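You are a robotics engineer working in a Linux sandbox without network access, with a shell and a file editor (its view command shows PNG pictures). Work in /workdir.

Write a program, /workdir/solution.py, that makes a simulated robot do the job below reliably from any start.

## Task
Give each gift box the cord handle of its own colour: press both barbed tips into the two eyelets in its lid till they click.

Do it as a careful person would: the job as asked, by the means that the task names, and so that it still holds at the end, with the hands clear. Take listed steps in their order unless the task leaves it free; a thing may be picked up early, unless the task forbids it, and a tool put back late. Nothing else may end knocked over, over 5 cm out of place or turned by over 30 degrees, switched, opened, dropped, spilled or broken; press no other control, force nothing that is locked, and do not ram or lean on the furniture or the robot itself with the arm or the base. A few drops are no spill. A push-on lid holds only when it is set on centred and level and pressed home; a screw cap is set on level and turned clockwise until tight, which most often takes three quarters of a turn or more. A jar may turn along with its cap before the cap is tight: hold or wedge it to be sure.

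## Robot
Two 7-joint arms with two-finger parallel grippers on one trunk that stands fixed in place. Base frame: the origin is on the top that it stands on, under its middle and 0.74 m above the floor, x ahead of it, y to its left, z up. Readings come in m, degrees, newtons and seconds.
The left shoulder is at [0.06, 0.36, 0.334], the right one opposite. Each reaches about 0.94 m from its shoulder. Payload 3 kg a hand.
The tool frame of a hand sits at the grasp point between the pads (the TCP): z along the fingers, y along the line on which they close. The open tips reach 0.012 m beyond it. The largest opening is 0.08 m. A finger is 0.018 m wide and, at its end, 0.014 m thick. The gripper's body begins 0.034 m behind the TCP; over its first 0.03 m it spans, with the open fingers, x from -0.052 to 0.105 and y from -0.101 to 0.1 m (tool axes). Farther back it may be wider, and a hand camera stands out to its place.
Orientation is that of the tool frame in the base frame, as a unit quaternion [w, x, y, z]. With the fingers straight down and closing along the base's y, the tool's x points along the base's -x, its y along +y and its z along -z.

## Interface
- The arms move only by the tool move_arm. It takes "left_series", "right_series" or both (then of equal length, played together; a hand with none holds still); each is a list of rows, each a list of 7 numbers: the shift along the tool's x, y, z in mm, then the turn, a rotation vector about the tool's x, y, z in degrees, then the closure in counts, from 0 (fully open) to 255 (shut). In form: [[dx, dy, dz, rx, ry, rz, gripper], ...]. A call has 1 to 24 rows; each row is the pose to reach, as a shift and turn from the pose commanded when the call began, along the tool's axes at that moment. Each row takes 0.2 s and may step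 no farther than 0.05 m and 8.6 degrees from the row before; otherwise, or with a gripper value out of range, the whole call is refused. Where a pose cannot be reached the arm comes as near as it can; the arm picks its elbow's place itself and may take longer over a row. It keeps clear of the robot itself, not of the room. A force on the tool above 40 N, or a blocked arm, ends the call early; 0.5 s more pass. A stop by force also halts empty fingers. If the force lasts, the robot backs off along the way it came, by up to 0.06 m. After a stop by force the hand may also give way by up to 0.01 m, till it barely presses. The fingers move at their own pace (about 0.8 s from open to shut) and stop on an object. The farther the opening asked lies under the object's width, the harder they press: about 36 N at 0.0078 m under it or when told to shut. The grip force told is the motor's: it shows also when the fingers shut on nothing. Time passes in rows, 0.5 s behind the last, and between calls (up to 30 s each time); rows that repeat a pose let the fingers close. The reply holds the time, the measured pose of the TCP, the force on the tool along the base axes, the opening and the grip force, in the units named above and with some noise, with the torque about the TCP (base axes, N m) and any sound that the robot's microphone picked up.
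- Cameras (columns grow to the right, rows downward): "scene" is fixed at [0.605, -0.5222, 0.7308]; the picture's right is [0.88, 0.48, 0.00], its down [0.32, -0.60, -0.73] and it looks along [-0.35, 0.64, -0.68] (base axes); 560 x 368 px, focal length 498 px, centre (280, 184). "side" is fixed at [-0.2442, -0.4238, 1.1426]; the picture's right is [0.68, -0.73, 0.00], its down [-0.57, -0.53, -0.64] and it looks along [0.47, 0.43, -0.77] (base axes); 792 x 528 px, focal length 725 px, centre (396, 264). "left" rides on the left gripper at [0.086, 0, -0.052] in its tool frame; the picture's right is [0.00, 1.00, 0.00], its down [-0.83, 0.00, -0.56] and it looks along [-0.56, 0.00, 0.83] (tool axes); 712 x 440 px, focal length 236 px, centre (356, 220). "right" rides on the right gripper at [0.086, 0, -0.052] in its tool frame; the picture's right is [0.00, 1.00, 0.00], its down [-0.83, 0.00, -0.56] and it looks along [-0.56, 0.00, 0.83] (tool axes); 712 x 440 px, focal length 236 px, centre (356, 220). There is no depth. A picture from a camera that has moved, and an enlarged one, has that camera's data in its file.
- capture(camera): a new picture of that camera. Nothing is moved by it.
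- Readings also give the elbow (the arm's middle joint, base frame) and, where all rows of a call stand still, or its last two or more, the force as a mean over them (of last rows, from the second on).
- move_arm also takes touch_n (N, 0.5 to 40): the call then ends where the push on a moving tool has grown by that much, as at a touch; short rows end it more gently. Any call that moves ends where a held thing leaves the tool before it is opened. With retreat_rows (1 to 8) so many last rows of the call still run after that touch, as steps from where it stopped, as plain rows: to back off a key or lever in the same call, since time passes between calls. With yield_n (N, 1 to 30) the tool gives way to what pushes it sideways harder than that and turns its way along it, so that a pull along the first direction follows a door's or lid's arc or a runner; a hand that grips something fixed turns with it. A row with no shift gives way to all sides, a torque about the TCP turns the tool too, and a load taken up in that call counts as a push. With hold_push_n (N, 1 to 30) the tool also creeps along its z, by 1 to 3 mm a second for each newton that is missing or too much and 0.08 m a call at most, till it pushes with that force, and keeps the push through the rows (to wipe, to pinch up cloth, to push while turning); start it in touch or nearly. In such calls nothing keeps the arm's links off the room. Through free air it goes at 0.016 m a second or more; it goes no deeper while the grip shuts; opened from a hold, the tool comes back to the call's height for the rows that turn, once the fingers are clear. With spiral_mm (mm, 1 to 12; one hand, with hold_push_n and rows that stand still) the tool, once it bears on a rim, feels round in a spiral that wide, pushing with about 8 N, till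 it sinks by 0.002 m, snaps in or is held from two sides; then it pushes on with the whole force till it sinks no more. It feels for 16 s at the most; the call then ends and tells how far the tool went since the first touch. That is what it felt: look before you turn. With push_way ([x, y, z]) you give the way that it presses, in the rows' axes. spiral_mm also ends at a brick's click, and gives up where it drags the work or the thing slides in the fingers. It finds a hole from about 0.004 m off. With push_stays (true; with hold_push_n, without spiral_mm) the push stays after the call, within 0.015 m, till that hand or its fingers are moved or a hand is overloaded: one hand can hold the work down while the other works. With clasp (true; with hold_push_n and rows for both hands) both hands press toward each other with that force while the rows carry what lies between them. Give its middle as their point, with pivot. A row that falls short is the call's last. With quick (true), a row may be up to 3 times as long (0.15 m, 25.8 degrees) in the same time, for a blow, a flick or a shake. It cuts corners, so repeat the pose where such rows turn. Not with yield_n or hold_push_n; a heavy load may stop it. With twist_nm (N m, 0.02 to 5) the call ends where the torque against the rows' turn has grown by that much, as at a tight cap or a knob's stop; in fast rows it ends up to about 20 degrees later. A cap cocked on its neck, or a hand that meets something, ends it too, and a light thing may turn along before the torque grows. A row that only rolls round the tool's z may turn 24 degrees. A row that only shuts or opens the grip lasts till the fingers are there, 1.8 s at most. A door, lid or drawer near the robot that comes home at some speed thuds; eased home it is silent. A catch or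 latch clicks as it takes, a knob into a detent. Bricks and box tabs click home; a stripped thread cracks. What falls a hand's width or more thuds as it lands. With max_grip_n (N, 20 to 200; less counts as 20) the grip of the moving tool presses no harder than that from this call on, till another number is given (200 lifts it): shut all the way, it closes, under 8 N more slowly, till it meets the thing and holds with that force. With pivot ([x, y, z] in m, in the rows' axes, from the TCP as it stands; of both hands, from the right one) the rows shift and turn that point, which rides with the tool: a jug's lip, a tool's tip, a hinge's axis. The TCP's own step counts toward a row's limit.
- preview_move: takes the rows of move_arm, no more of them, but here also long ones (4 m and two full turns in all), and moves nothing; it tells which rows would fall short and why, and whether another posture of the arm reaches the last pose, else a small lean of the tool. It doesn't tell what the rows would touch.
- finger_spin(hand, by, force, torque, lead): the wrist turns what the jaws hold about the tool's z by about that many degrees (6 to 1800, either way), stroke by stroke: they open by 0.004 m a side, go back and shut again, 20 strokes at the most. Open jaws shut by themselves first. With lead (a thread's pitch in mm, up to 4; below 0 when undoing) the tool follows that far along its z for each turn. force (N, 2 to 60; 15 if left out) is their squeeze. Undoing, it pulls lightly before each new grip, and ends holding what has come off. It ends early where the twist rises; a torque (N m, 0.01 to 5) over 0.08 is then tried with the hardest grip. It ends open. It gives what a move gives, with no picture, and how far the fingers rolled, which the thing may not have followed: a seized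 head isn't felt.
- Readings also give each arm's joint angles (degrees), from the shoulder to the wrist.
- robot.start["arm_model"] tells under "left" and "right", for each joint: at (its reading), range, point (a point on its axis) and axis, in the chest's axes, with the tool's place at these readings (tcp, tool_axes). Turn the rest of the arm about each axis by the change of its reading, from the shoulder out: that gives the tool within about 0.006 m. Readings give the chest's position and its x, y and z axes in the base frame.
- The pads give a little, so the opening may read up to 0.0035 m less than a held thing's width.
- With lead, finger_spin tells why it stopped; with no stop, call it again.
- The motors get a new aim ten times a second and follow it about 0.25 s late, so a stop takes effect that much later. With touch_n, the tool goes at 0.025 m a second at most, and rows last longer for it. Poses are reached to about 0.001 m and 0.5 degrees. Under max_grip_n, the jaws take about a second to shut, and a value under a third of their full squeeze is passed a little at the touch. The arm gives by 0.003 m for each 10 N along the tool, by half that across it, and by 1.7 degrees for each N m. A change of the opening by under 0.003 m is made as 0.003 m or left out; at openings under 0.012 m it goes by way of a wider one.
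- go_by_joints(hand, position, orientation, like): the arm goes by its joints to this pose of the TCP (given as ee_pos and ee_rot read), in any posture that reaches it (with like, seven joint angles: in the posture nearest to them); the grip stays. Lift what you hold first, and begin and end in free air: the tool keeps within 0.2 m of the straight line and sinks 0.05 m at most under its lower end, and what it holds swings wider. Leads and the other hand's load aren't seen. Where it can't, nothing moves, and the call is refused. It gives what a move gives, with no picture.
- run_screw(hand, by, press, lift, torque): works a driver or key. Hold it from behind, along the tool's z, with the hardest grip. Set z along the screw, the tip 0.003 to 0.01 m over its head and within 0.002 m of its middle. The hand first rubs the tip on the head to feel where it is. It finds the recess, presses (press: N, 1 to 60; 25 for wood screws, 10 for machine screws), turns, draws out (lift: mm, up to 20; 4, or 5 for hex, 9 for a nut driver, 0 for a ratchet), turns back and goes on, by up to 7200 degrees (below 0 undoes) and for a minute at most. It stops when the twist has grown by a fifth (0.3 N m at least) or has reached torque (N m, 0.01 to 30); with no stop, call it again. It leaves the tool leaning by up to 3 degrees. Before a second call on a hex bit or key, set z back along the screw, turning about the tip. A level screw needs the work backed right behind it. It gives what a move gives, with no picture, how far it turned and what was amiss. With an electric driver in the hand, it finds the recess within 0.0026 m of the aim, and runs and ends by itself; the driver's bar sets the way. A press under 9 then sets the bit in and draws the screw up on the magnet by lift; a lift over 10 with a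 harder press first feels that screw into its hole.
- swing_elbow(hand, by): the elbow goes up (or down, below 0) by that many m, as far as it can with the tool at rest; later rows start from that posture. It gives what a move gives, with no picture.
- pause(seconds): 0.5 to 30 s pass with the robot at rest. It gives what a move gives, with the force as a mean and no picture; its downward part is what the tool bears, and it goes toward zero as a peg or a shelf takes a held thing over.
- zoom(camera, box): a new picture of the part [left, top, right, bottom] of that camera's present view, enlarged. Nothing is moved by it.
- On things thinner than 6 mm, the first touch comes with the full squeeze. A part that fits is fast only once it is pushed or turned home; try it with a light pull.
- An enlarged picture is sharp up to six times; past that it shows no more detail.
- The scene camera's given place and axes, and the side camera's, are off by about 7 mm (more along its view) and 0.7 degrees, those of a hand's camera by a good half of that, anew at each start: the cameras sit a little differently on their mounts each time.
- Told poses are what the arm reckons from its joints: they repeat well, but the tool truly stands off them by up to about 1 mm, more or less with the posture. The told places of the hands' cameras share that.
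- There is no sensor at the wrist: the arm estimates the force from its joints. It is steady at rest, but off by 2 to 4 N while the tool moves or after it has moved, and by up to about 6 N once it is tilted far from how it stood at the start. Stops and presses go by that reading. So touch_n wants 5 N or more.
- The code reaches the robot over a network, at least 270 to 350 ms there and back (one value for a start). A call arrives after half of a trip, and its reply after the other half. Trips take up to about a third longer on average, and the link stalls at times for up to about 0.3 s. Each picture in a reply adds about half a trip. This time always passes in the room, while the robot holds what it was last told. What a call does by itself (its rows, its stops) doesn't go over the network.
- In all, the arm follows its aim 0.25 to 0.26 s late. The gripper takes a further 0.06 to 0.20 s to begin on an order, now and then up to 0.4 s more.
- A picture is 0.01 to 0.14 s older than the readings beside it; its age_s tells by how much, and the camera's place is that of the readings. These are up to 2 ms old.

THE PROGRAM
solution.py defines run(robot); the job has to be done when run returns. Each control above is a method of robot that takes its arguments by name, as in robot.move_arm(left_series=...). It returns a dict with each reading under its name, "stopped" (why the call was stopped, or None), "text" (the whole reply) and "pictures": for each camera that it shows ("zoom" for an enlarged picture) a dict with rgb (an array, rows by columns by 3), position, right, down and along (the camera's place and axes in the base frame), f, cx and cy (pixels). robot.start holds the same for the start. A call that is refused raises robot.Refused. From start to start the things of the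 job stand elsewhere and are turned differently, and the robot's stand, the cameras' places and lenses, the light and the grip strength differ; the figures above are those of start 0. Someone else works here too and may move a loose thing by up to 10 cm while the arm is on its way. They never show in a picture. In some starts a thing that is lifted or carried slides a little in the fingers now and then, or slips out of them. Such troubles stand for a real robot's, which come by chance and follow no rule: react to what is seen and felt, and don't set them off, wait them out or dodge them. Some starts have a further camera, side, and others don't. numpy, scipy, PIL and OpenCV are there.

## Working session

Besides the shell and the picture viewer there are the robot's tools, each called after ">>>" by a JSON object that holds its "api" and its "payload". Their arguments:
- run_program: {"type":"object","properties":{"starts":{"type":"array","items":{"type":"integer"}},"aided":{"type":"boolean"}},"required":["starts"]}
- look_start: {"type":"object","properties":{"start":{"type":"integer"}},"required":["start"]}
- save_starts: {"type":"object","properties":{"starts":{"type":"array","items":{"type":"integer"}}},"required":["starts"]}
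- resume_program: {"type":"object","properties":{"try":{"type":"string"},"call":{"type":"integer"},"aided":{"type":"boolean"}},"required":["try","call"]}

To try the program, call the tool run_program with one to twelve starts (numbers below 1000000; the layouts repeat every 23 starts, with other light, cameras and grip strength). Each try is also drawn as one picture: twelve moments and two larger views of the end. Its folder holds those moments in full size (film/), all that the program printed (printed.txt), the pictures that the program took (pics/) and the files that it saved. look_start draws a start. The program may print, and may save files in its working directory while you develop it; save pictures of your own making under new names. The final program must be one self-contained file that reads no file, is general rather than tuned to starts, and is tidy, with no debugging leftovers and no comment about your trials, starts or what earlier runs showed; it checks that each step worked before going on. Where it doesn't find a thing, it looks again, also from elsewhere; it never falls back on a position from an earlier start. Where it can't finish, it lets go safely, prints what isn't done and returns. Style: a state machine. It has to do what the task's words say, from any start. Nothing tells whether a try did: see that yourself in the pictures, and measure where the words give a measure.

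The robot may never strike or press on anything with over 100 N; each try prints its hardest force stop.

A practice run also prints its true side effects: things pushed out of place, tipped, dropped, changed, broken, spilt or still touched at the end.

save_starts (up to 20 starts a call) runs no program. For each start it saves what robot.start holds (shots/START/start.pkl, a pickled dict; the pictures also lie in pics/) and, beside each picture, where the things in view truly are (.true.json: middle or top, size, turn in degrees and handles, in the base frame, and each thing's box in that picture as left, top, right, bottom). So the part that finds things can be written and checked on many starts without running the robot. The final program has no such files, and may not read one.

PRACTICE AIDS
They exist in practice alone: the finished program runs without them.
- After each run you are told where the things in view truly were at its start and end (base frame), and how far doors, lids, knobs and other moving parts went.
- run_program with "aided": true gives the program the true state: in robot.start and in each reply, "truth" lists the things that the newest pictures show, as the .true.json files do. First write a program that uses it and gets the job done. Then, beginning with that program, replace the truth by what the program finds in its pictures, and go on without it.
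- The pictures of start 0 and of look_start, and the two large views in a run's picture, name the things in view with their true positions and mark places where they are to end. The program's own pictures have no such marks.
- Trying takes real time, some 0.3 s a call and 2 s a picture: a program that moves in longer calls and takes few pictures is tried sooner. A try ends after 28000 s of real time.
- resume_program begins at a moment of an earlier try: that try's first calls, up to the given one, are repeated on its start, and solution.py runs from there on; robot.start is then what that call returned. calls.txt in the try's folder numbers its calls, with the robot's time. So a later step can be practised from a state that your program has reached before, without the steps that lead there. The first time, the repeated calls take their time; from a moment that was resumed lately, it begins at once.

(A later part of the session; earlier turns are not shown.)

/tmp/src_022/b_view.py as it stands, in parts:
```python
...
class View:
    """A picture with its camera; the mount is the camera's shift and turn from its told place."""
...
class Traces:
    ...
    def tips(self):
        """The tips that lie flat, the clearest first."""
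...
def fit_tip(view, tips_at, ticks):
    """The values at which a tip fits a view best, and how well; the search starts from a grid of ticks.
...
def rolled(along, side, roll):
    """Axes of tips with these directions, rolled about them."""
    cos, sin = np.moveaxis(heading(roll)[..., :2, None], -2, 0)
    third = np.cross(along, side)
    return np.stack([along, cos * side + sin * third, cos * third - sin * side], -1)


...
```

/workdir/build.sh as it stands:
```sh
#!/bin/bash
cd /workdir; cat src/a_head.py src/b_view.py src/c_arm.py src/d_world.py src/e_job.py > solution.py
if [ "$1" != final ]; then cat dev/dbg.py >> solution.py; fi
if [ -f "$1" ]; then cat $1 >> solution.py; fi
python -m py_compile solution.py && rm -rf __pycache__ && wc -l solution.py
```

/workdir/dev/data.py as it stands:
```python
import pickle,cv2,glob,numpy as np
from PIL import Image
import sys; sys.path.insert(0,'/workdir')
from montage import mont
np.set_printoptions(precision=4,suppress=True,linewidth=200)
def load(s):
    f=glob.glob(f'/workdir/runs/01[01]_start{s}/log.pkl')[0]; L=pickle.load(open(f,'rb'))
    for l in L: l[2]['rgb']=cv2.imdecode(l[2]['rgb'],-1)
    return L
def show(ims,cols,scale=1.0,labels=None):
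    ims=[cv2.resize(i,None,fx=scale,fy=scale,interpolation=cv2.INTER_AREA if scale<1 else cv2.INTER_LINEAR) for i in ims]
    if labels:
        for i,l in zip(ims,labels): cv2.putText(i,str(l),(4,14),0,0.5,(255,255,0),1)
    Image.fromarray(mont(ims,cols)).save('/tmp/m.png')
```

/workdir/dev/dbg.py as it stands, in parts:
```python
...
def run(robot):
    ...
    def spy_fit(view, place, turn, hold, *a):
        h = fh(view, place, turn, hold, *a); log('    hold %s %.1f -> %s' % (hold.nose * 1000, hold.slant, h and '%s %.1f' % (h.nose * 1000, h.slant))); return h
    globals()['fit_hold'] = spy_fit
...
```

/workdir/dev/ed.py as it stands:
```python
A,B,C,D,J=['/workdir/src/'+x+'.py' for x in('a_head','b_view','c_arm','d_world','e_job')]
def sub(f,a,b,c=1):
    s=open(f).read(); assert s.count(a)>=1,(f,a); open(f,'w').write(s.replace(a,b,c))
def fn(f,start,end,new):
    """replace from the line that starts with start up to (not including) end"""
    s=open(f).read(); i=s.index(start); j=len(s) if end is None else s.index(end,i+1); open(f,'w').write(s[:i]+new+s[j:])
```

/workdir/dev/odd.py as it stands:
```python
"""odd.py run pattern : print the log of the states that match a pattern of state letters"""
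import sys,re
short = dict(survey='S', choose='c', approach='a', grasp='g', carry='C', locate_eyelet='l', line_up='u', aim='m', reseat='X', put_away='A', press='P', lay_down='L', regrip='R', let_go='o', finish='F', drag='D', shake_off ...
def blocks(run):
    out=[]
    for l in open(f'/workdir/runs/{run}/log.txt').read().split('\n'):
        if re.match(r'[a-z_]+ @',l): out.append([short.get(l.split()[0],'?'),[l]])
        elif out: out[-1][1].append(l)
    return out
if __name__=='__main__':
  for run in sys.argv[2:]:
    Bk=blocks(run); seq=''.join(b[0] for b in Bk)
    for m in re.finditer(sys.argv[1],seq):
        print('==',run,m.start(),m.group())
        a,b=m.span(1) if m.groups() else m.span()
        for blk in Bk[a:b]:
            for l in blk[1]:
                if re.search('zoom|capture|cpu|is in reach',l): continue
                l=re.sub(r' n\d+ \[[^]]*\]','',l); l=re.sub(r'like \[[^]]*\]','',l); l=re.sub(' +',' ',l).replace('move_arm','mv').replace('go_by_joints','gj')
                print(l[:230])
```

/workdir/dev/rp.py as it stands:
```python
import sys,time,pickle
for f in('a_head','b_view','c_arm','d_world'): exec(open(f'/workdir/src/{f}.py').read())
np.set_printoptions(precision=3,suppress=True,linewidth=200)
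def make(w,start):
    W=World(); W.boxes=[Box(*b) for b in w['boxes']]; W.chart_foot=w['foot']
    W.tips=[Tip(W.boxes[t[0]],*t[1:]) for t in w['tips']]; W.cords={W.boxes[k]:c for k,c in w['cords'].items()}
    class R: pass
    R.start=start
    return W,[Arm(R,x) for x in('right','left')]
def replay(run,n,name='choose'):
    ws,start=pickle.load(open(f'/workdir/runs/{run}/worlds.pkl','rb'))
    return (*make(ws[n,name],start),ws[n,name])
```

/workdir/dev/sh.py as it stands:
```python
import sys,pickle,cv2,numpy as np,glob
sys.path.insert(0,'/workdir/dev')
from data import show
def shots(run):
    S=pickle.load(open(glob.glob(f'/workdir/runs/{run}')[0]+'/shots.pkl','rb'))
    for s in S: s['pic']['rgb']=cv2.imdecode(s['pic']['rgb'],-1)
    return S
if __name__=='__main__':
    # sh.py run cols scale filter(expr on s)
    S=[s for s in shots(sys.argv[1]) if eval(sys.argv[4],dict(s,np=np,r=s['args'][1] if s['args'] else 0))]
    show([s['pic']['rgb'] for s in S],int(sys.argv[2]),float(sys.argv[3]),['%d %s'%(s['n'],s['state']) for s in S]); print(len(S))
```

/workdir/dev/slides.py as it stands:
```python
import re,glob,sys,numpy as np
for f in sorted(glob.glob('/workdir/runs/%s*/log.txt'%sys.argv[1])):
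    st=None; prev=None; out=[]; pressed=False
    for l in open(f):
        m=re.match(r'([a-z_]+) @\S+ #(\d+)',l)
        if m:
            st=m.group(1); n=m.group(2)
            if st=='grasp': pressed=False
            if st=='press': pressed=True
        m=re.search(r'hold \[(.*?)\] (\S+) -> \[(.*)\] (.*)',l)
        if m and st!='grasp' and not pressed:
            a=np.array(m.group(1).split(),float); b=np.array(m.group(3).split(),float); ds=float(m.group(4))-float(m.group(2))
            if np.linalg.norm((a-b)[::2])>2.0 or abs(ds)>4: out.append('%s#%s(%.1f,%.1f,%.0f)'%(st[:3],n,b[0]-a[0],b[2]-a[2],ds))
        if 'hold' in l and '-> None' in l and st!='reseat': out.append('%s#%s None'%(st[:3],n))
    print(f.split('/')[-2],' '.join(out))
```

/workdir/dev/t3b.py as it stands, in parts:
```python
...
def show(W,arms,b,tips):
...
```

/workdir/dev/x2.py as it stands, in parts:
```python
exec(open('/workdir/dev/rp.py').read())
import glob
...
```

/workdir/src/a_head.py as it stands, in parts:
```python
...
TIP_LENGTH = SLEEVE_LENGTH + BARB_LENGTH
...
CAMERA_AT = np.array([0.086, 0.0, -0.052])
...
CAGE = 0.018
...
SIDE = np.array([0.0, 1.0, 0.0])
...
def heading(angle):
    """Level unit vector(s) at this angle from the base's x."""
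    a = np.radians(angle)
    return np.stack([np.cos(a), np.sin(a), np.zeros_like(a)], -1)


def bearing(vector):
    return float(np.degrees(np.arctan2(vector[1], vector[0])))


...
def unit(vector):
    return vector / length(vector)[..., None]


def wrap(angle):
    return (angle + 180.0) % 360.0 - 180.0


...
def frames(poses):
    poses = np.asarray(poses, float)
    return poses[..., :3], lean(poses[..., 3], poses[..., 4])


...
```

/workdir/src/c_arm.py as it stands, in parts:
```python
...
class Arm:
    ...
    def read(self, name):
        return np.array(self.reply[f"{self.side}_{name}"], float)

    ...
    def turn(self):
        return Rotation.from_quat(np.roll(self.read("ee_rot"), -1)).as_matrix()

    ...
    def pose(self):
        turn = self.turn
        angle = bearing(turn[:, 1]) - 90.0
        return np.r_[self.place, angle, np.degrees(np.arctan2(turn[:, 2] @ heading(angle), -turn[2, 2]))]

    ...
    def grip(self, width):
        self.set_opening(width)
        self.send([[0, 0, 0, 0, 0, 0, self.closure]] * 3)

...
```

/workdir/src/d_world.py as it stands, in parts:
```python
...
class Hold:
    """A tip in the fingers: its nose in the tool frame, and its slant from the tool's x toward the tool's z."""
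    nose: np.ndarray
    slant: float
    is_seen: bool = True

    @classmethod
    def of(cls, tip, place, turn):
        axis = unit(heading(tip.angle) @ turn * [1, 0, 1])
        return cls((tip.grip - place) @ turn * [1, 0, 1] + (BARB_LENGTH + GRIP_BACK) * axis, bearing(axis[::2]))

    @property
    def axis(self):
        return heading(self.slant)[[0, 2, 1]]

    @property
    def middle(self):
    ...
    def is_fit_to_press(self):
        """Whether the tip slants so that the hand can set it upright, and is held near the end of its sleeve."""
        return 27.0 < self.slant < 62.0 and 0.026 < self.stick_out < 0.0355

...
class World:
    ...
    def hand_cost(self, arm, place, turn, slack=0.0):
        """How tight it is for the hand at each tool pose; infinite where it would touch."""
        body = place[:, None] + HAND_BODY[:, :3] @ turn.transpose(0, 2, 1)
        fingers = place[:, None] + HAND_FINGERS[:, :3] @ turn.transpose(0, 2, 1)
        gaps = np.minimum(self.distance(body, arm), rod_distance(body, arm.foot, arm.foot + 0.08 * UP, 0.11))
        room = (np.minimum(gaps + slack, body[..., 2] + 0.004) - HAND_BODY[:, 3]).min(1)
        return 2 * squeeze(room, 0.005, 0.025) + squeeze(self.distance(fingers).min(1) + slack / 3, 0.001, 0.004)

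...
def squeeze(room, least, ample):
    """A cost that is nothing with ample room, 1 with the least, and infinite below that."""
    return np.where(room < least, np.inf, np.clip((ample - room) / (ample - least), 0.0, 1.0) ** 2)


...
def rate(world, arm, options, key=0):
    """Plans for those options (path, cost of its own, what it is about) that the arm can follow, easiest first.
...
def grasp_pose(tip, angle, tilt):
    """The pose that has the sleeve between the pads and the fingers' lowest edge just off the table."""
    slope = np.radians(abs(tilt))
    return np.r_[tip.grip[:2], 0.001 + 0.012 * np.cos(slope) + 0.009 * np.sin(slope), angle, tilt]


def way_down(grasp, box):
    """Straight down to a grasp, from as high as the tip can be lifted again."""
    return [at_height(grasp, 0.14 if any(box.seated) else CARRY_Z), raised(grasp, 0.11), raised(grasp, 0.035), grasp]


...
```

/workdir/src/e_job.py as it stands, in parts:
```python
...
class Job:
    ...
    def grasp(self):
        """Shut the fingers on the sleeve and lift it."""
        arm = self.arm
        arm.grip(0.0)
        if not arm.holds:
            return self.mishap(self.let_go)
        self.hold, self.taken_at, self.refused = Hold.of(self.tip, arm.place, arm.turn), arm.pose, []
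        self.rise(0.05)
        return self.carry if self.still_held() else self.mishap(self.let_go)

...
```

```bash
cd /workdir && python dev/odd.py '(gCA)o' 024_start73 024_start97 024_start103 | cut -c1-200; python dev/odd.py 'R(gClumPoS)cScSF' 024_start77 | grep -E "plan|tips|gj|locate|mv.*0\.[123]... *\]" | cut -c1-200
```

```text
== 024_start73 26 gCAo
grasp @229.2 #119
 #120 230.8 mv l -> [ 0.2685 -0.1588 0.016 ] F [1.9 0.9 0.6] w 0.0111 q [ 63. 41. 17. 117. -84. 60. -29.]
 #121 231.8 mv l -> [ 0.2687 -0.1585 0.05 ] F [ 1. 1.7 -2. ] w 0.0111 q [ 62. 36. 18. 119. -82. 60. -32.]
 hold [12.9391 0. 30.4422] 49.9 -> None
carry @231.8 #122
 #123 234.7 mv l -> [ 0.2688 -0.1586 0.1467] F [ 2.5 0.2 -1.4] w 0.0111 q [ 60. 23. 21. 124. -74. 61. -41.]
 hold [12.9391 0. 30.4422] 49.9 -> None
 plan left hue -17 cost 6.6 first [ 0.271 -0.158 0.34 182.949 -50. ] last [ 0.271 -0.158 0.016 182.949 -50. ] about 
put_away @234.7 #124
 #125 237.1 mv l -> [ 0.2689 -0.1586 0.1465] F [ 2.8 0.2 -1.4] w 0.0111 q [ 60. 23. 21. 124. -74. 61. -41.]
 #126 241.2 gj l -> [0.3488 0.0432 0.2529] F [ 0. -0.8 -0.6] w 0.0111 q [ 51. 5. 16. 130. -44. 87. -34.]
 #127 243.6 gj l -> [0.4297 0.2434 0.3202] F [ 1.9 -0.1 1.7] w 0.0111 q [ 32. 0. -2. 122. -23. 102. -26.]
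 #129 246.4 mv l -> [0.4299 0.2447 0.2446] F [ 0.3 -1.2 1.8] w 0.0111 q [ 31. 6. -2. 126. -23. 93. -22.]
 #130 248.6 mv l -> [0.3863 0.3206 0.1149] F [ 1.6 -1.1 1.4] w 0.0111 q [ 21. 12. 1. 143. -30. 71. -16.]
 #131 250.5 mv l -> [0.3498 0.3831 0.0424] F [ 0.6 -0.8 1.3] w 0.0111 q [ 17. 20. -4. 150. -40. 57. -11.]
 #132 252.4 mv l -> [0.35 0.3831 0.0164] F [0.7 1.1 3.2] w 0.0111 q [ 17. 25. -4. 148. -42. 54. -8.]
== 024_start97 26 gCAo
grasp @222.1 #118
 #119 223.9 mv l -> [ 0.0858 -0.1042 0.0162] F [1.9 0.2 3.3] w 0.0117 q [ 78. 28. 5. 134. 44. 31. -144.]
 #120 225.0 mv l -> [ 0.0862 -0.1042 0.0503] F [2. 0.2 2.8] w 0.0117 q [ 78. 23. 4. 136. 41. 34. -141.]
 hold [32.8518 0. -3.8175] -24.0 -> None
carry @225.0 #121
 #122 229.0 mv l -> [ 0.0853 -0.1039 0.3403] F [0.6 0.4 0.8] w 0.0117 q [ 80. -10. -1. 129. 24. 70. -118.]
 hold [32.8518 0. -3.8175] -24.0 -> None
 plan left hue -21 cost 7.9 first [ 0.085 -0.107 0.34 166.993 24. ] last [ 0.085 -0.107 0.016 166.993 24. ] about 
put_away @229.0 #123
 #124 234.1 gj l -> [ 0.1489 -0.1423 0.3538] F [0.6 1. 1.5] w 0.0117 q [ 72. -5. 3. 121. 16. 69. -55.]
 #125 236.7 gj l -> [ 0.2122 -0.1799 0.3468] F [0.6 2.1 1.8] w 0.0117 q [ 68. 2. 5. 113. 6. 66. 8.]
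 #126 239.2 gj l -> [ 0.276 -0.2185 0.3197] F [-0.4 0.7 0.1] w 0.0117 q [ 68. 12. 2. 105. -2. 62. 71.]
 #128 241.1 mv l -> [ 0.2755 -0.2177 0.2453] F [0.1 0.1 2.1] w 0.0117 q [ 68. 16. 2. 110. -3. 53. 72.]
 #129 243.3 mv l -> [ 0.2282 -0.1419 0.1147] F [1.7 0. 2.1] w 0.0117 q [ 69. 18. 3. 132. -5. 30. 76.]
 #130 245.2 mv l -> [ 0.1875 -0.0801 0.0407] F [ 1.1 -0.3 2.8] w 0.0117 q [ 73. 22. 0. 144. -10. 14. 83.]
 #131 247.1 mv l -> [ 0.1872 -0.0802 0.0167] F [0.8 0.1 2.6] w 0.0117 q [ 73. 26. 0. 143. -10. 11. 83.]
== 024_start103 44 gCAo
grasp @348.1 #190
 #191 349.9 mv l -> [ 0.3209 -0.044 0.0172] F [-0.8 -0.6 5.4] w 0.0104 q [ 55. 28. 3. 135. -120. 26. -27.]
 #192 350.9 mv l -> [ 0.3206 -0.0427 0.0473] F [-0.4 -3.6 1.4] w 0.0104 q [ 55. 23. 2. 138. -116. 24. -31.]
 hold [18.2414 0. 26.8726] 36.2 -> None
carry @350.9 #193
 #194 353.6 mv l -> [ 0.3209 -0.0429 0.1302] F [-0.9 -0.5 -1.1] w 0.0104 q [ 54. 9. 2. 144. -98. 21. -50.]
 hold [18.2414 0. 26.8726] 36.2 -> None
 plan left hue -15 cost 8.4 first [ 0.314 -0.039 0.12 520. -21.772] last [ 0.319 -0.042 0.14 520. -36. ] about 
put_away @353.6 #195
 #196 356.7 gj l -> [ 0.3188 -0.0425 0.1197] F [-2.4 -1.8 -0.7] w 0.0104 q [ 54. 10. 2. 144. -101. 21. -47.]
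 #198 358.7 mv l -> [ 0.3188 -0.0427 0.0434] F [-0.3 -0.6 0.1] w 0.0104 q [ 54. 23. 4. 138. -117. 25. -31.]
 #199 360.5 mv l -> [ 0.3198 -0.0425 0.0186] F [-1.1 -1.1 0.7] w 0.0104 q [ 53. 28. 4. 136. -120. 26. -27.]
 #265 461.9 mv r -> [0.263 0.087 0.1634] F [-0.2 0.8 -1.7] w 0.0111 q [ 88. 17. -9. 127. -48. 67. -38.]
 #267 467.5 gj r -> [0.1705 0.1766 0.3197] F [ 0.5 -1.5 -2.4] w 0.0111 q [ 89. -2. -11. 124. 1. 53. -7.]
 plan right hue -79 cost 7.6 first [ 0.17 0.177 0.32 85. 5.082] last [ 0.318 0.178 0.15 50. 40.082] about 0
locate_eyelet @467.5 #268
 #272 471.3 mv r -> [0.1705 0.1775 0.2452] F [ 0.1 -1.1 0.4] w 0.0111 q [ 88. 2. -10. 132. 2. 35. -8.]
 #274 474.4 mv r -> [0.2831 0.1965 0.1247] F [ 0.3 -1.3 0. ] w 0.0111 q [ 87. 27. -14. 135. 19. -16. -0.]
 #275 475.8 mv r -> [0.3426 0.2076 0.1186] F [-0.2 -2.5 -0.3] w 0.0111 q [ 84. 33. -15. 129. 21. -19. 2.]
 #290 494.5 mv r -> [0.3172 0.176 0.1477] F [ 1.6 -0.1 0.5] w 0.0281 q [ 89. 26. -17. 138. 26. -23. -1.]
 #291 495.6 mv r -> [0.3162 0.1764 0.1997] F [ 1.4 -1.2 -0.5] w 0.0281 q [100. 19. -27. 138. 33. -16. -8.]
 #292 499.2 gj r -> [ 0.3634 -0.0001 0.4218] F [-0.7 1.5 -1.3] w 0.0281 q [ 78. -9. -32. 112. 10. 89. 46.]
 tips -79 [0.21 0.2 0.006] -103 s1.25 c0
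```

```bash
cd /workdir && python - <<'EOF'
import sys; sys.path.insert(0,'dev')
from sh import *
ims=[];lab=[]
for run,ns in(('024_start73',(118,122,124)),('024_start97',(117,121,123)),('024_start103',(189,193,195))):
    for s in shots(run):
        if s['n'] in ns: ims.append(s['pic']['rgb']); lab.append(f"{run} {s['n']} {s['state']}")
show(ims,3,0.7,lab)
EOF
```

```text
(no output)
```

View /tmp/m.png

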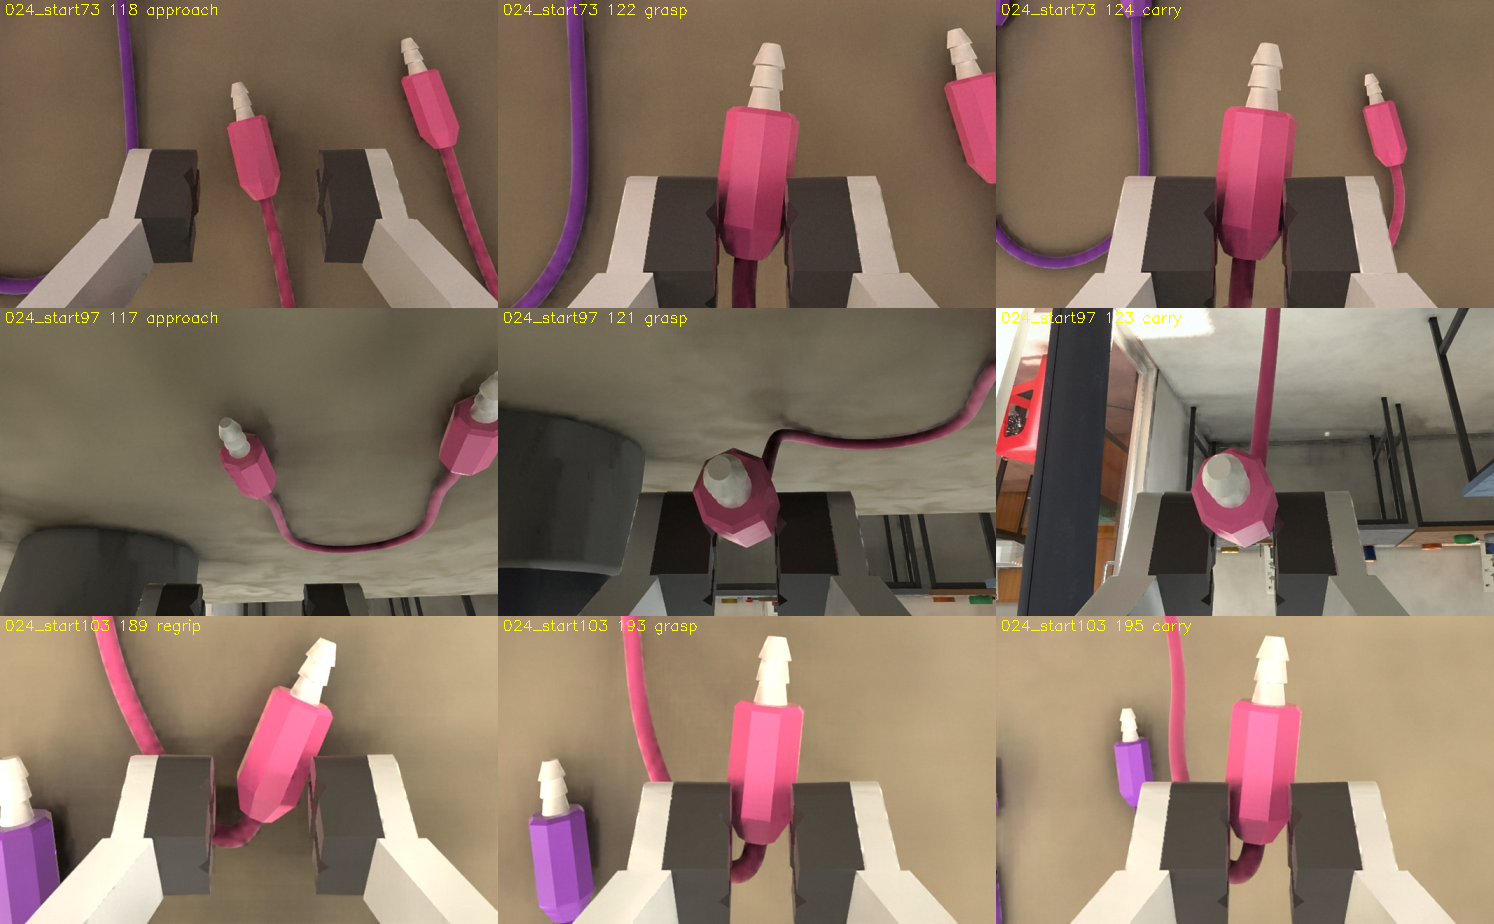

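```bash
cd /workdir && cat > dev/fh3.py <<'EOF'
import sys,time,pickle,glob
sys.path.insert(0,'/workdir/dev')
from sh import shots
for f in('a_head','b_view','c_arm','d_world'): exec(open(f'/workdir/src/{f}.py').read())
np.set_printoptions(precision=1,suppress=True,linewidth=200)
def fit2(view,place,turn,hold,yawed):
    ray = unit(hold.middle - CAMERA_AT)
    shifts = np.array([np.cross(ray, SIDE), SIDE, ray]) / 1000
    def tips_at(values):
        roll, across, side, yaw, farther, slant = np.pad(values, ((0, 0), (0, 6 - values.shape[1]))).T
        along = unit(heading(hold.slant + slant)[:, [0, 2, 1]] + np.radians(yaw)[:, None] * SIDE)
        noses = hold.middle + np.c_[across, side, farther] @ shifts + TIP_LENGTH / 2 * along
        return place + noses @ turn.T, turn @ rolled(along, unit(SIDE - along * along[:, 1:2]), roll)
    ticks = [(0, 22.5), np.arange(-10, 10.1, 0.625), np.arange(-1.5, 1.6, 0.75)]+([(-4,0,4)] if yawed else [])
    v,s=fit_tip(view, tips_at, ticks)
    return v,s,(tips_at(v[None])[0][0]-place)@turn*1000
for run in sys.argv[1:]:
    for s in shots(run):
        if s['args'] and abs(s['args'][1]-0.028)<1e-6 and s['state'] in('grasp','aim'):
            view=View(s['pic'],s['mount']); h=Hold(*s['hold'])
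            a=fit2(view,s['place'],s['turn'],h,0); t0=time.time(); b=fit2(view,s['place'],s['turn'],h,1)
            print(run,s['n'],s['state'],'sl %d'%h.slant,'%.2f %.2f'%(a[1],b[1]),'yaw %.1f'%b[0][3],'side %.1f'%b[0][2],'nose',a[2],b[2]-a[2],'%.1fs'%(time.time()-t0),flush=True)
EOF
export OMP_NUM_THREADS=1; (python dev/fh3.py 024_start73 024_start97 023_start34 023_start23 024_start101 > /tmp/a.txt & python dev/fh3.py 024_start103 023_start71 023_start72 023_start53 024_start100 > /tmp/b.txt; wait); cat /tmp/a.txt /tmp/b.txt
```

```text
024_start73 41 grasp sl 35 0.46 0.50 yaw 1.1 side -0.3 nose [19.7 -0.1 26.2] [0.  0.2 0. ] 0.3s
024_start73 56 aim sl 35 0.50 0.51 yaw 0.5 side -0.1 nose [17.7  0.6 26.8] [-0.   0.2 -0. ] 0.3s
024_start73 81 grasp sl 36 0.44 0.51 yaw -1.2 side 1.5 nose [19.9  1.4 26.6] [ 0.  -0.3  0. ] 0.3s
024_start73 96 aim sl 36 0.56 0.56 yaw -0.4 side -0.3 nose [20.5  0.  25.1] [-0.  -0.1 -0. ] 0.3s
024_start73 122 grasp sl 49 0.27 0.56 yaw 7.2 side 1.1 nose [14.3  0.9 32.2] [-0.1  2.5 -0.2] 0.3s
024_start73 148 grasp sl 49 0.52 0.56 yaw -0.8 side -0.5 nose [12.9 -0.4 29.8] [ 0.  -0.3  0. ] 0.3s
024_start73 164 aim sl 49 0.55 0.56 yaw 0.4 side 0.7 nose [14.4  0.3 29.3] [0.  0.2 0. ] 0.3s
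024_start73 189 grasp sl 0 0.44 0.44 yaw 0.0 side 1.0 nose [29.8  1.   4.6] [-0.  0. -0.] 0.3s
024_start73 203 grasp sl 36 0.29 0.43 yaw 2.7 side 0.9 nose [20.4  1.2 29.5] [-0.1  0.6 -0.1] 0.3s
024_start73 225 grasp sl 35 0.49 0.49 yaw -0.4 side 0.7 nose [19.1  0.7 26.1] [-0.  -0.1 -0. ] 0.3s
024_start73 241 aim sl 35 0.57 0.58 yaw -0.4 side -0.4 nose [22.1  0.6 25.5] [-0.  -0.1 -0. ] 0.3s
024_start73 266 grasp sl 43 0.51 0.52 yaw -0.4 side -0.8 nose [15.5 -0.8 28.2] [ 0.  -0.1  0. ] 0.3s
024_start73 281 aim sl 42 0.58 0.58 yaw -0.0 side -0.6 nose [18.2 -0.8 28.1] [-0. -0. -0.] 0.3s
024_start73 307 grasp sl -13 0.29 0.35 yaw -4.4 side -0.2 nose [30.7 -0.5 -0.8] [-0.1 -1.  -0. ] 0.3s
024_start73 320 grasp sl 36 0.53 0.53 yaw 0.0 side 0.6 nose [18.9  0.6 26. ] [0. 0. 0.] 0.3s
024_start73 335 aim sl 36 0.53 0.55 yaw 0.4 side 0.3 nose [15.6  1.2 27.2] [-0.   0.1 -0. ] 0.3s
024_start97 41 grasp sl 35 0.51 0.51 yaw 0.0 side -1.6 nose [19.7 -1.6 26. ] [-0.  0. -0.] 0.3s
024_start97 58 aim sl 35 0.51 0.55 yaw -0.5 side -0.1 nose [20.4  0.2 26.9] [-0.  -0.2 -0. ] 0.3s
024_start97 83 grasp sl 35 0.47 0.55 yaw -0.9 side 0.4 nose [19.4  0.3 26.5] [-0.  -0.2 -0. ] 0.3s
024_start97 97 aim sl 35 0.47 0.50 yaw -0.9 side 0.0 nose [19.3 -2.  26.4] [-0.  -0.3 -0. ] 0.3s
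024_start97 121 grasp sl -24 0.24 0.26 yaw 5.8 side -0.7 nose [32.6 -3.1 -4.1] [-5.2  4.2 -6.3] 0.3s
024_start97 148 grasp sl 35 0.46 0.50 yaw -0.9 side -0.8 nose [19.  -0.8 25.4] [-0.  -0.2 -0. ] 0.3s
024_start97 165 aim sl 35 0.43 0.45 yaw 0.9 side 0.1 nose [19.   0.3 25.4] [0.  0.2 0. ] 0.3s
024_start97 191 grasp sl 28 0.51 0.51 yaw -0.0 side 0.0 nose [23.2  0.  23.9] [-0. -0. -0.] 0.3s
024_start97 209 aim sl 28 0.44 0.51 yaw -1.0 side 0.1 nose [22.7 -0.5 23.3] [-0.  -0.2 -0. ] 0.3s
024_start97 235 grasp sl 36 0.42 0.48 yaw -1.7 side -0.6 nose [20.5 -0.8 26.7] [-0.1 -0.3 -0.1] 0.3s
024_start97 250 aim sl 36 0.48 0.53 yaw -0.9 side 0.4 nose [19.8 -0.3 25.9] [-0.  -0.2 -0. ] 0.3s
024_start97 283 grasp sl 43 0.57 0.58 yaw 0.0 side -0.6 nose [16.8 -0.6 27.9] [-0. -0. -0.] 0.3s
024_start97 297 aim sl 43 0.47 0.48 yaw 0.4 side -0.1 nose [16.5 -0.3 27.5] [-0.   0.1 -0. ] 0.3s
023_start34 41 grasp sl 43 0.50 0.50 yaw 0.4 side 0.2 nose [16.1  0.2 28. ] [-0.   0.1 -0. ] 0.3s
023_start34 56 aim sl 43 0.53 0.60 yaw 0.9 side -0.1 nose [15.5 -0.3 27.3] [-0.   0.2 -0. ] 0.3s
023_start34 67 aim sl 43 0.52 0.56 yaw 0.7 side -0.6 nose [15.5 -0.6 27.3] [-0.   0.3 -0. ] 0.3s
023_start34 92 grasp sl -13 0.33 0.35 yaw 2.2 side -0.5 nose [32.2 -0.2  0.9] [0.  0.4 0. ] 0.3s
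023_start34 105 grasp sl 43 0.39 0.46 yaw 1.7 side 0.1 nose [15.8  0.  28.4] [-0.   0.6 -0. ] 0.3s
023_start34 121 aim sl 43 0.51 0.60 yaw 1.3 side 1.0 nose [15.4  0.3 27.9] [-0.   0.5 -0. ] 0.3s
023_start34 147 grasp sl 42 0.53 0.53 yaw 0.4 side -1.5 nose [16.8 -1.5 28.3] [0.  0.1 0. ] 0.3s
023_start34 162 aim sl 42 0.50 0.52 yaw 0.5 side -0.2 nose [16.4  0.4 27.8] [0.  0.1 0. ] 0.3s
023_start34 187 grasp sl 0 0.49 0.51 yaw 0.6 side -0.0 nose [30.1  0.   6.6] [-0.   0.1 -0. ] 0.3s
023_start34 200 grasp sl 36 0.41 0.53 yaw 1.8 side 1.1 nose [19.3  1.3 26.1] [0.  0.3 0. ] 0.3s
023_start34 216 aim sl 36 0.50 0.53 yaw 1.0 side -0.3 nose [20.4  0.8 27.4] [-0.   0.2 -0. ] 0.3s
023_start34 242 grasp sl 42 0.48 0.50 yaw 0.6 side -0.1 nose [17.2 -0.1 28.3] [-0.   0.1 -0. ] 0.3s
023_start34 260 aim sl 42 0.62 0.62 yaw -0.2 side -0.3 nose [17.  -0.7 28. ] [ 0.  -0.1  0. ] 0.3s
023_start34 271 aim sl 42 0.60 0.60 yaw -0.4 side 0.1 nose [16.8 -0.6 27.7] [-0.  -0.1 -0. ] 0.3s
023_start34 296 grasp sl 0 0.51 0.51 yaw 0.1 side 0.1 nose [31.2  0.1  4.9] [-0.  0.  0.] 0.3s
023_start34 310 grasp sl 42 0.52 0.53 yaw -0.5 side -0.4 nose [16.7 -0.6 30.1] [-0.   0.1 -0. ] 0.3s
023_start34 325 aim sl 42 0.54 0.54 yaw 0.0 side 0.4 nose [16.2 -0.7 29.6] [0. 0. 0.] 0.3s
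023_start34 340 aim sl 42 0.53 0.54 yaw 0.4 side 0.4 nose [16.3 -0.4 29.6] [-0.   0.1 -0. ] 0.3s
023_start34 346 aim sl 42 0.53 0.54 yaw 0.6 side -0.1 nose [16.2 -0.5 29.5] [-0.   0.2 -0. ] 0.3s
023_start23 41 grasp sl 42 0.54 0.54 yaw 0.0 side -1.3 nose [15.7 -1.3 28. ] [-0.  0. -0.] 0.3s
023_start23 61 aim sl 42 0.49 0.50 yaw -0.6 side 0.6 nose [15.3  0.2 27.6] [-0.  -0.1 -0. ] 0.3s
023_start23 94 grasp sl -13 0.49 0.50 yaw -0.4 side 0.7 nose [32.3  0.7 -0.1] [-0.  -0.1  0. ] 0.3s
023_start23 107 grasp sl 35 0.44 0.55 yaw 1.3 side 0.3 nose [19.6  0.4 25.6] [0.  0.3 0. ] 0.3s
023_start23 122 aim sl 35 0.50 0.53 yaw 1.2 side -0.2 nose [19.   0.7 24.9] [0.  0.3 0. ] 0.3s
023_start23 135 aim sl 34 0.55 0.57 yaw 0.4 side 0.3 nose [18.3  0.6 25.2] [-0.   0.2 -0. ] 0.3s
023_start23 162 grasp sl 42 0.52 0.53 yaw -0.4 side 0.9 nose [15.8  0.9 27.4] [-0.  -0.1 -0. ] 0.3s
023_start23 177 aim sl 42 0.53 0.53 yaw 0.4 side 0.5 nose [16.8 -1.4 28.6] [-0.   0.1 -0. ] 0.3s
023_start23 204 grasp sl -14 0.45 0.48 yaw -0.5 side 0.2 nose [31.2  0.1  0.1] [ 0.  -0.1  0. ] 0.3s
023_start23 217 grasp sl 36 0.43 0.51 yaw -1.8 side -0.0 nose [19.4 -0.3 25.2] [-0.  -0.3 -0. ] 0.3s
023_start23 231 aim sl 34 0.55 0.57 yaw 0.5 side 0.6 nose [17.8  0.6 27.8] [-0.   0.1 -0. ] 0.3s
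023_start23 256 grasp sl -13 0.47 0.47 yaw 0.0 side -0.7 nose [31.2 -0.7  0.4] [0. 0. 0.] 0.3s
023_start23 271 grasp sl 36 0.50 0.51 yaw 0.4 side 0.5 nose [19.8  0.6 26.3] [0.  0.1 0. ] 0.3s
023_start23 286 aim sl 33 0.49 0.50 yaw -0.5 side 0.3 nose [20.5  0.4 26.9] [-0.  -0.1 -0. ] 0.3s
023_start23 311 grasp sl 14 0.49 0.54 yaw -0.8 side -0.1 nose [28.2 -0.2 16.9] [-0.  -0.1 -0. ] 0.3s
023_start23 324 grasp sl 43 0.42 0.54 yaw -1.8 side -1.5 nose [15.8 -1.8 28. ] [ 0.  -0.3  0. ] 0.3s
023_start23 339 aim sl 43 0.47 0.60 yaw -1.8 side 0.5 nose [15.7 -1.7 27.8] [ 0.  -0.4  0. ] 0.3s
024_start101 43 grasp sl 43 0.42 0.54 yaw -2.2 side -0.4 nose [18.1 -0.6 29.5] [-0.  -0.5 -0. ] 0.3s
024_start101 58 aim sl 43 0.47 0.53 yaw -1.4 side 0.2 nose [17.7 -0.6 29.1] [-0.  -0.5 -0. ] 0.3s
024_start101 69 aim sl 43 0.55 0.55 yaw -0.2 side -0.1 nose [17.6 -0.4 28.9] [-0.  -0.1 -0. ] 0.3s
024_start101 95 grasp sl 0 0.40 0.50 yaw 2.2 side -1.4 nose [31.7 -1.1  7.7] [-0.   0.4 -0. ] 0.3s
024_start101 108 grasp sl 36 0.47 0.47 yaw 0.5 side -1.7 nose [20.3 -1.5 27.2] [-0. -0. -0.] 0.3s
024_start101 122 aim sl 36 0.53 0.54 yaw 0.4 side -0.6 nose [21.2  0.  28.2] [-0.   0.1 -0. ] 0.3s
024_start101 147 grasp sl 49 0.43 0.53 yaw 1.4 side 0.8 nose [11.5  0.7 27.2] [-0.   0.5 -0. ] 0.3s
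024_start101 162 aim sl 49 0.51 0.55 yaw 1.0 side -0.1 nose [11.1  0.3 26.7] [-0.   0.2 -0. ] 0.3s
024_start101 188 grasp sl 42 0.50 0.56 yaw -0.9 side -1.4 nose [15.5 -1.6 27.4] [-0.  -0.1 -0. ] 0.3s
024_start101 202 aim sl 42 0.53 0.55 yaw -0.8 side 0.0 nose [15.2 -1.1 27. ] [ 0.  -0.1  0. ] 0.3s
024_start101 227 grasp sl 50 0.51 0.52 yaw 0.4 side 0.1 nose [12.5  0.2 30.2] [0. 0. 0.] 0.3s
024_start101 247 aim sl 50 0.56 0.57 yaw -0.4 side -0.5 nose [12.3 -1.5 29.9] [-0.  -0.2 -0. ] 0.3s
024_start101 273 grasp sl 0 0.46 0.48 yaw -0.9 side -1.1 nose [31.3 -1.2  7.7] [-0.  -0.1 -0. ] 0.3s
024_start101 286 grasp sl 35 0.46 0.48 yaw -0.8 side 0.0 nose [19.4 -0.  26.3] [-0.  -0.1 -0. ] 0.3s
024_start101 302 aim sl 35 0.61 0.61 yaw 0.0 side -0.1 nose [19.5 -1.1 26.5] [0. 0. 0.] 0.3s
024_start103 43 grasp sl 42 0.50 0.50 yaw 0.0 side -0.4 nose [16.7 -0.4 27.9] [-0.  0. -0.] 0.3s
024_start103 58 aim sl 42 0.49 0.49 yaw 0.4 side 0.2 nose [15.8 -0.1 26.7] [-0.   0.1 -0. ] 0.3s
024_start103 84 grasp sl 13 0.48 0.50 yaw 1.0 side 2.1 nose [27.8  2.1 16.6] [-0.   0.2 -0. ] 0.3s
024_start103 97 grasp sl 42 0.41 0.49 yaw 1.3 side 1.5 nose [16.   1.7 28. ] [-0.   0.2 -0. ] 0.3s
024_start103 113 aim sl 42 0.49 0.53 yaw 0.9 side -0.1 nose [16.9  1.1 29.1] [-0.   0.2 -0. ] 0.3s
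024_start103 115 aim sl 42 0.52 0.58 yaw 0.9 side 0.3 nose [18.4  1.4 28.2] [-0.   0.1 -0. ] 0.3s
024_start103 140 grasp sl 43 0.52 0.52 yaw 0.0 side -1.1 nose [16.4 -1.1 28.6] [0. 0. 0.] 0.3s
024_start103 155 aim sl 42 0.56 0.57 yaw 0.3 side 0.3 nose [19.4  1.1 27.4] [-0.   0.1 -0. ] 0.3s
024_start103 180 grasp sl 0 0.24 0.52 yaw 1.0 side 2.4 nose [26.4  2.5  1.4] [3.5 0.2 4.4] 0.3s
024_start103 193 grasp sl 36 0.22 0.41 yaw 5.4 side 1.6 nose [21.5  1.3 30.8] [-0.  2. -0.] 0.3s
024_start103 215 grasp sl 36 0.46 0.53 yaw -1.1 side -0.6 nose [19.7 -0.8 26.2] [ 0.  -0.1  0. ] 0.3s
024_start103 230 aim sl 36 0.46 0.51 yaw -1.8 side 0.3 nose [20.8  1.6 27.5] [-0.  -0.4 -0. ] 0.3s
024_start103 256 grasp sl 36 0.54 0.54 yaw 0.0 side -0.4 nose [19.6 -0.4 26.7] [0. 0. 0.] 0.3s
024_start103 277 aim sl 36 0.51 0.51 yaw -0.4 side 0.1 nose [19.2  0.1 26.2] [-0.  -0.1 -0. ] 0.3s
024_start103 303 grasp sl 0 0.48 0.50 yaw -0.8 side -0.5 nose [29.4 -0.6  5.7] [-0.  -0.2  0. ] 0.3s
024_start103 316 grasp sl 43 0.54 0.56 yaw -0.5 side -0.5 nose [16.5 -0.5 28. ] [-0.  -0.2 -0. ] 0.3s
024_start103 331 aim sl 43 0.51 0.54 yaw -0.9 side -0.4 nose [16.4 -0.2 28. ] [ 0.  -0.1  0. ] 0.3s
023_start71 40 grasp sl 36 0.54 0.54 yaw 0.0 side 1.3 nose [19.8  1.3 25.8] [0. 0. 0.] 0.3s
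023_start71 59 aim sl 36 0.54 0.53 yaw -0.4 side 0.2 nose [22.  -1.4 24.5] [-0.  0. -0.] 0.3s
023_start71 84 grasp sl 35 0.43 0.53 yaw 1.4 side -1.1 nose [19.4 -0.9 26.2] [0.  0.3 0. ] 0.3s
023_start71 98 aim sl 35 0.59 0.59 yaw 0.0 side 0.0 nose [21.8 -0.9 29. ] [0. 0. 0.] 0.3s
023_start71 124 grasp sl 35 0.50 0.51 yaw -0.4 side -0.4 nose [20.  -0.4 26.1] [-0.  -0.1 -0. ] 0.3s
023_start71 139 aim sl 35 0.55 0.56 yaw -0.4 side -0.1 nose [19.8  0.1 25.9] [ 0.  -0.1  0. ] 0.3s
023_start71 164 grasp sl 0 0.53 0.54 yaw -0.4 side -1.8 nose [30.3 -1.8  5.6] [-0.  -0.2 -0. ] 0.3s
023_start71 177 grasp sl 42 0.55 0.55 yaw 0.4 side -1.0 nose [15.9 -1.1 28. ] [-0.   0.2 -0. ] 0.3s
023_start71 192 aim sl 42 0.60 0.60 yaw 0.0 side -0.0 nose [15.4 -1.4 27.4] [0. 0. 0.] 0.3s
023_start71 219 grasp sl 43 0.50 0.50 yaw -0.4 side -0.5 nose [16.2 -0.6 28.9] [-0.  0. -0.] 0.3s
023_start71 234 aim sl 43 0.57 0.57 yaw -0.0 side -0.3 nose [16.2 -0.1 28.9] [-0. -0. -0.] 0.3s
023_start71 275 grasp sl 0 0.51 0.52 yaw 0.4 side -0.8 nose [30.5 -0.8  5.4] [0.  0.1 0. ] 0.3s
023_start71 288 grasp sl 36 0.40 0.46 yaw -2.2 side -0.5 nose [19.3 -1.1 26.4] [-0.  -0.1 -0. ] 0.3s
023_start71 302 aim sl 33 0.45 0.48 yaw -0.9 side -0.1 nose [20.6 -0.4 23.8] [ 0.  -0.4  0. ] 0.3s
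023_start72 40 grasp sl 35 0.41 0.43 yaw 0.8 side -0.4 nose [19.  -0.3 25.9] [-0.   0.1 -0. ] 0.3s
023_start72 55 aim sl 35 0.56 0.56 yaw 0.4 side 0.0 nose [20.3  0.1 27.4] [-0.   0.1 -0. ] 0.3s
023_start72 80 grasp sl 42 0.46 0.55 yaw 1.4 side 1.6 nose [16.6  1.8 27.8] [-0.   0.3  0. ] 0.3s
023_start72 95 aim sl 41 0.55 0.61 yaw 0.9 side -0.5 nose [18.7  0.4 26.8] [-0.   0.2 -0. ] 0.3s
023_start72 122 grasp sl 36 0.39 0.41 yaw -0.7 side -0.2 nose [19.1 -0.2 26.2] [ 0.  -0.2  0. ] 0.3s
023_start72 137 aim sl 36 0.50 0.52 yaw -0.5 side 0.0 nose [18.4  0.  26.3] [-0.  -0.2 -0. ] 0.3s
023_start72 162 grasp sl 36 0.47 0.50 yaw -0.5 side 0.6 nose [19.5  0.5 26.3] [ 0. -0.  0.] 0.3s
023_start72 177 aim sl 36 0.57 0.62 yaw -0.5 side 0.2 nose [21.8  0.5 26. ] [-0.  -0.2 -0. ] 0.3s
023_start72 205 grasp sl 42 0.43 0.45 yaw -1.3 side 0.2 nose [15.9 -0.1 28.1] [-0.  -0.1 -0. ] 0.3s
023_start72 220 aim sl 42 0.46 0.52 yaw -1.0 side 0.5 nose [15.2 -0.1 27.2] [-0.  -0.2 -0. ] 0.3s
023_start72 248 grasp sl 0 0.45 0.49 yaw 0.8 side 1.0 nose [30.   1.1  5.6] [0.  0.2 0. ] 0.3s
023_start72 261 grasp sl 43 0.54 0.54 yaw 0.4 side 1.1 nose [16.8  1.1 28.9] [-0.   0.1 -0. ] 0.3s
023_start72 276 aim sl 43 0.62 0.63 yaw 0.4 side 0.2 nose [16.6  0.7 28.7] [-0.   0.1 -0. ] 0.3s
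023_start53 41 grasp sl 36 0.48 0.48 yaw 0.0 side -0.5 nose [19.8 -0.5 27. ] [0. 0. 0.] 0.3s
023_start53 56 aim sl 36 0.39 0.46 yaw -1.5 side 0.5 nose [20.8  0.  28.3] [-0.  -0.3 -0. ] 0.3s
023_start53 89 grasp sl 36 0.51 0.54 yaw 0.4 side -1.2 nose [19.3 -1.2 26.5] [-0.   0.1 -0. ] 0.3s
023_start53 105 aim sl 36 0.49 0.49 yaw 0.2 side -0.4 nose [18.2  0.3 29.4] [-0.  0. -0.] 0.3s
023_start53 131 grasp sl 0 0.49 0.49 yaw 0.0 side 0.0 nose [30.8 -0.   7.6] [-0.  0. -0.] 0.3s
023_start53 146 grasp sl 36 0.46 0.48 yaw 0.9 side 0.5 nose [20.   0.7 26.4] [0.  0.1 0. ] 0.3s
023_start53 161 aim sl 36 0.49 0.50 yaw 0.6 side 0.8 nose [19.5  1.4 25.9] [-0.   0.1 -0. ] 0.3s
023_start53 187 grasp sl 0 0.51 0.51 yaw -0.4 side 0.1 nose [30.7  0.1  5.8] [ 0.  -0.1  0. ] 0.3s
023_start53 200 grasp sl 36 0.48 0.49 yaw 0.4 side -0.5 nose [20.1 -0.5 26.6] [0.  0.1 0. ] 0.3s
023_start53 215 aim sl 36 0.53 0.53 yaw 0.2 side 0.6 nose [19.6 -1.1 26.1] [-0.  0. -0.] 0.3s
023_start53 240 grasp sl 14 0.45 0.47 yaw 0.5 side 1.8 nose [28.5  1.8 16.7] [-0.   0.2 -0. ] 0.3s
023_start53 255 grasp sl 42 0.44 0.49 yaw 1.3 side 1.4 nose [15.4  1.6 27.5] [-0.   0.3 -0. ] 0.3s
023_start53 270 aim sl 41 0.61 0.61 yaw 0.0 side -0.2 nose [17.6 -0.7 31.2] [0. 0. 0.] 0.3s
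023_start53 296 grasp sl 42 0.54 0.58 yaw -0.9 side -1.0 nose [15.5 -1.  27.5] [-0.  -0.2 -0. ] 0.3s
023_start53 310 aim sl 42 0.59 0.61 yaw -0.2 side 0.1 nose [14.9 -0.2 26.8] [-0. -0. -0.] 0.3s
024_start100 42 grasp sl 35 0.47 0.48 yaw 0.5 side -0.8 nose [19.9 -0.8 26. ] [0.  0.1 0. ] 0.3s
024_start100 57 aim sl 35 0.50 0.50 yaw 0.6 side -0.3 nose [19.7  0.2 25.8] [-0.   0.1 -0. ] 0.3s
024_start100 82 grasp sl 35 0.46 0.46 yaw -0.4 side 0.3 nose [19.8  0.3 26. ] [-0.  -0.1 -0. ] 0.3s
024_start100 96 aim sl 35 0.52 0.53 yaw 0.4 side 0.0 nose [19.7  0.4 25.9] [-0.   0.2 -0. ] 0.3s
024_start100 121 grasp sl -23 0.44 0.45 yaw 0.4 side -1.2 nose [32.  -1.2 -4.5] [-0.   0.1  0. ] 0.3s
024_start100 136 grasp sl 43 0.50 0.52 yaw -1.2 side 0.2 nose [15.5  0.1 27.9] [-0.  -0.3 -0. ] 0.3s
024_start100 153 aim sl 43 0.58 0.61 yaw 0.8 side -0.1 nose [15.2  0.2 27.4] [-0.   0.1 -0. ] 0.3s
024_start100 179 grasp sl 13 0.37 0.45 yaw -1.8 side -1.8 nose [27.6 -2.1 14.7] [-0.  -0.3 -0.1] 0.3s
024_start100 192 grasp sl 42 0.30 0.39 yaw 2.7 side -0.3 nose [16.9  0.  28.9] [0.2 0.5 0.3] 0.3s
024_start100 210 aim sl 36 0.50 0.61 yaw 1.3 side 0.2 nose [21.8 -0.8 27.4] [0.  0.4 0. ] 0.3s
024_start100 236 grasp sl 14 0.42 0.45 yaw 0.9 side -0.7 nose [28.2 -0.5 17.2] [-0.   0.2 -0. ] 0.3s
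024_start100 251 grasp sl 50 0.56 0.56 yaw 0.0 side -0.3 nose [13.2 -0.3 30.8] [0. 0. 0.] 0.3s
024_start100 266 aim sl 50 0.51 0.53 yaw -0.4 side -0.4 nose [13.  -0.  30.6] [0. 0. 0.] 0.3s
024_start100 299 grasp sl 27 0.38 0.38 yaw -0.1 side 0.1 nose [23.6  0.1 23.2] [ 0.  -0.1  0. ] 0.3s
024_start100 312 grasp sl 43 0.38 0.50 yaw 2.7 side -0.1 nose [19.9 -0.  31.4] [-0.   0.8 -0. ] 0.3s
024_start100 325 grasp sl 42 0.49 0.50 yaw 0.4 side -0.6 nose [19.2 -0.5 31.2] [-0.   0.1 -0. ] 0.3s
024_start100 341 aim sl 42 0.52 0.53 yaw 0.4 side 0.3 nose [19.1  0.2 31.1] [-0.   0.1 -0. ] 0.3s
```

```bash
cd /workdir && cat > /tmp/e.py <<'EOF'
import sys; sys.path.insert(0,'/workdir/dev')
from ed import *
fn(B,'''    def tips_at(values):
        roll, across''',None,'''    def tips_at(values):
        roll, across, side, yaw, farther, slant = np.pad(values, ((0, 0), (0, 6 - values.shape[1]))).T
        along = unit(heading(hold.slant + slant)[:, [0, 2, 1]] + np.radians(yaw)[:, None] * SIDE)
        noses = hold.middle + np.c_[across, side, farther] @ shifts + TIP_LENGTH / 2 * along
        return place + noses @ turn.T, turn @ rolled(along, unit(SIDE - along * along[:, 1:2]), roll)

    ticks = [(0, 22.5), np.arange(-10, 10.1, 0.625), np.arange(-2.25, 2.3, 0.75), (-4, 0, 4)]
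    values, score = fit_tip(view, tips_at, ticks)
    if score < 0.52:
        others, other_score = fit_tip(view, tips_at, ticks + [(-6, 0, 6), np.arange(-24, 25, 12)])
        if other_score > max(score + 0.07, 0.41):
            values, score = others, other_score
    if score < (0.31 if abs(values[1]) < 3.0 else 0.37):
        return None
    nose, axes = (part[0] for part in tips_at(values[None]))
    return Hold((nose - place) @ turn, bearing((axes[:, 0] @ turn)[::2]), values[3])
''')
sub(D,'''    """A tip in the fingers: its nose in the tool frame, and its slant from the tool's x toward the tool's z."""
    nose: np.ndarray
    slant: float
''','''    """A tip in the fingers: its nose in the tool frame, and its slant from the tool's x toward the tool's z.

    Its yaw is how far it points out of the plane between the pads.
    """
    nose: np.ndarray
    slant: float
    yaw: float = 0.0
''')
sub(D,'return 27.0 < self.slant < 62.0 and 0.026','return 27.0 < self.slant < 62.0 and abs(self.yaw) < 5.0 and 0.026')
sub(J,'''        """Shut the fingers on the sleeve and lift it."""
        arm = self.arm
        arm.grip(0.0)
''','''        """Shut the fingers on the sleeve and lift it; a tip that they have to turn into line takes a second squeeze."""
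        arm = self.arm
        is_askew = abs(wrap(2 * (arm.pose[3] - self.tip.angle))) / 2 > 6.0
        for width in (0.008, CAGE, 0.0) if is_askew else (0.0,):
            arm.grip(width)
''')
sub('/workdir/dev/dbg.py',"h and '%s %.1f' % (h.nose * 1000, h.slant)","h and '%s %.1f y%.1f' % (h.nose * 1000, h.slant, h.yaw)")
sub('/workdir/dev/slides.py',r"-> \[(.*)\] (.*)'",r"-> \[(.*)\] (\S+)'")
EOF
python /tmp/e.py && ./build.sh && cat > dev/x1.py <<'EOF'
exec(open('/workdir/dev/rp.py').read())
ws,start=pickle.load(open(f'/workdir/runs/{sys.argv[1]}/worlds.pkl','rb'))
for n in [[k for k in ws if k[1]=='choose'][-1][0]]:
    W,arms,w=replay(sys.argv[1],n); tip=W.tips[0]; print(tip.front,tip.angle)
    for arm in arms:
        print(' ',arm.side)
        for yaw in range(0,360,15):
            row=''
            for tilt in (-50,-42,-28,-14,0,14,24):
                g=grasp_pose(tip,tip.angle+yaw,tilt)
                h=W.hand_cost(arm,*frames([g]))[0]
                p=rate(W,arm,[(way_down(g,tip.box),0,None)],key=3)
                row+=' %5s'%('hand' if np.isinf(h) else '%.1f'%p[0].cost if p else '-')
            if any(c.isdigit() for c in row): print('   %4d'%yaw,row)
EOF
OMP_NUM_THREADS=1 python dev/x1.py 024_start77; python dev/sh.py 024_start77 3 0.7 "n>266 and (state=='survey' or (state=='locate_eyelet' and r!=0.028))"
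```

```text
1791 solution.py
[0.21  0.2   0.006] -101.00801749836268
  right
     75   hand  hand   1.4  hand  hand  hand  hand
     90   hand  hand   0.9  hand  hand  hand  hand
    105   hand  hand   1.0   0.3  hand  hand  hand
    225   hand  hand  hand  hand   1.6  hand  hand
    240   hand  hand  hand  hand   1.1  hand  hand
    255   hand  hand  hand  hand   1.7   1.7  hand
  left
    225   hand  hand  hand   4.1     -  hand  hand
    255   hand  hand  hand   2.4     -     -  hand
    345    2.2     -     -  hand  hand  hand  hand
4
```

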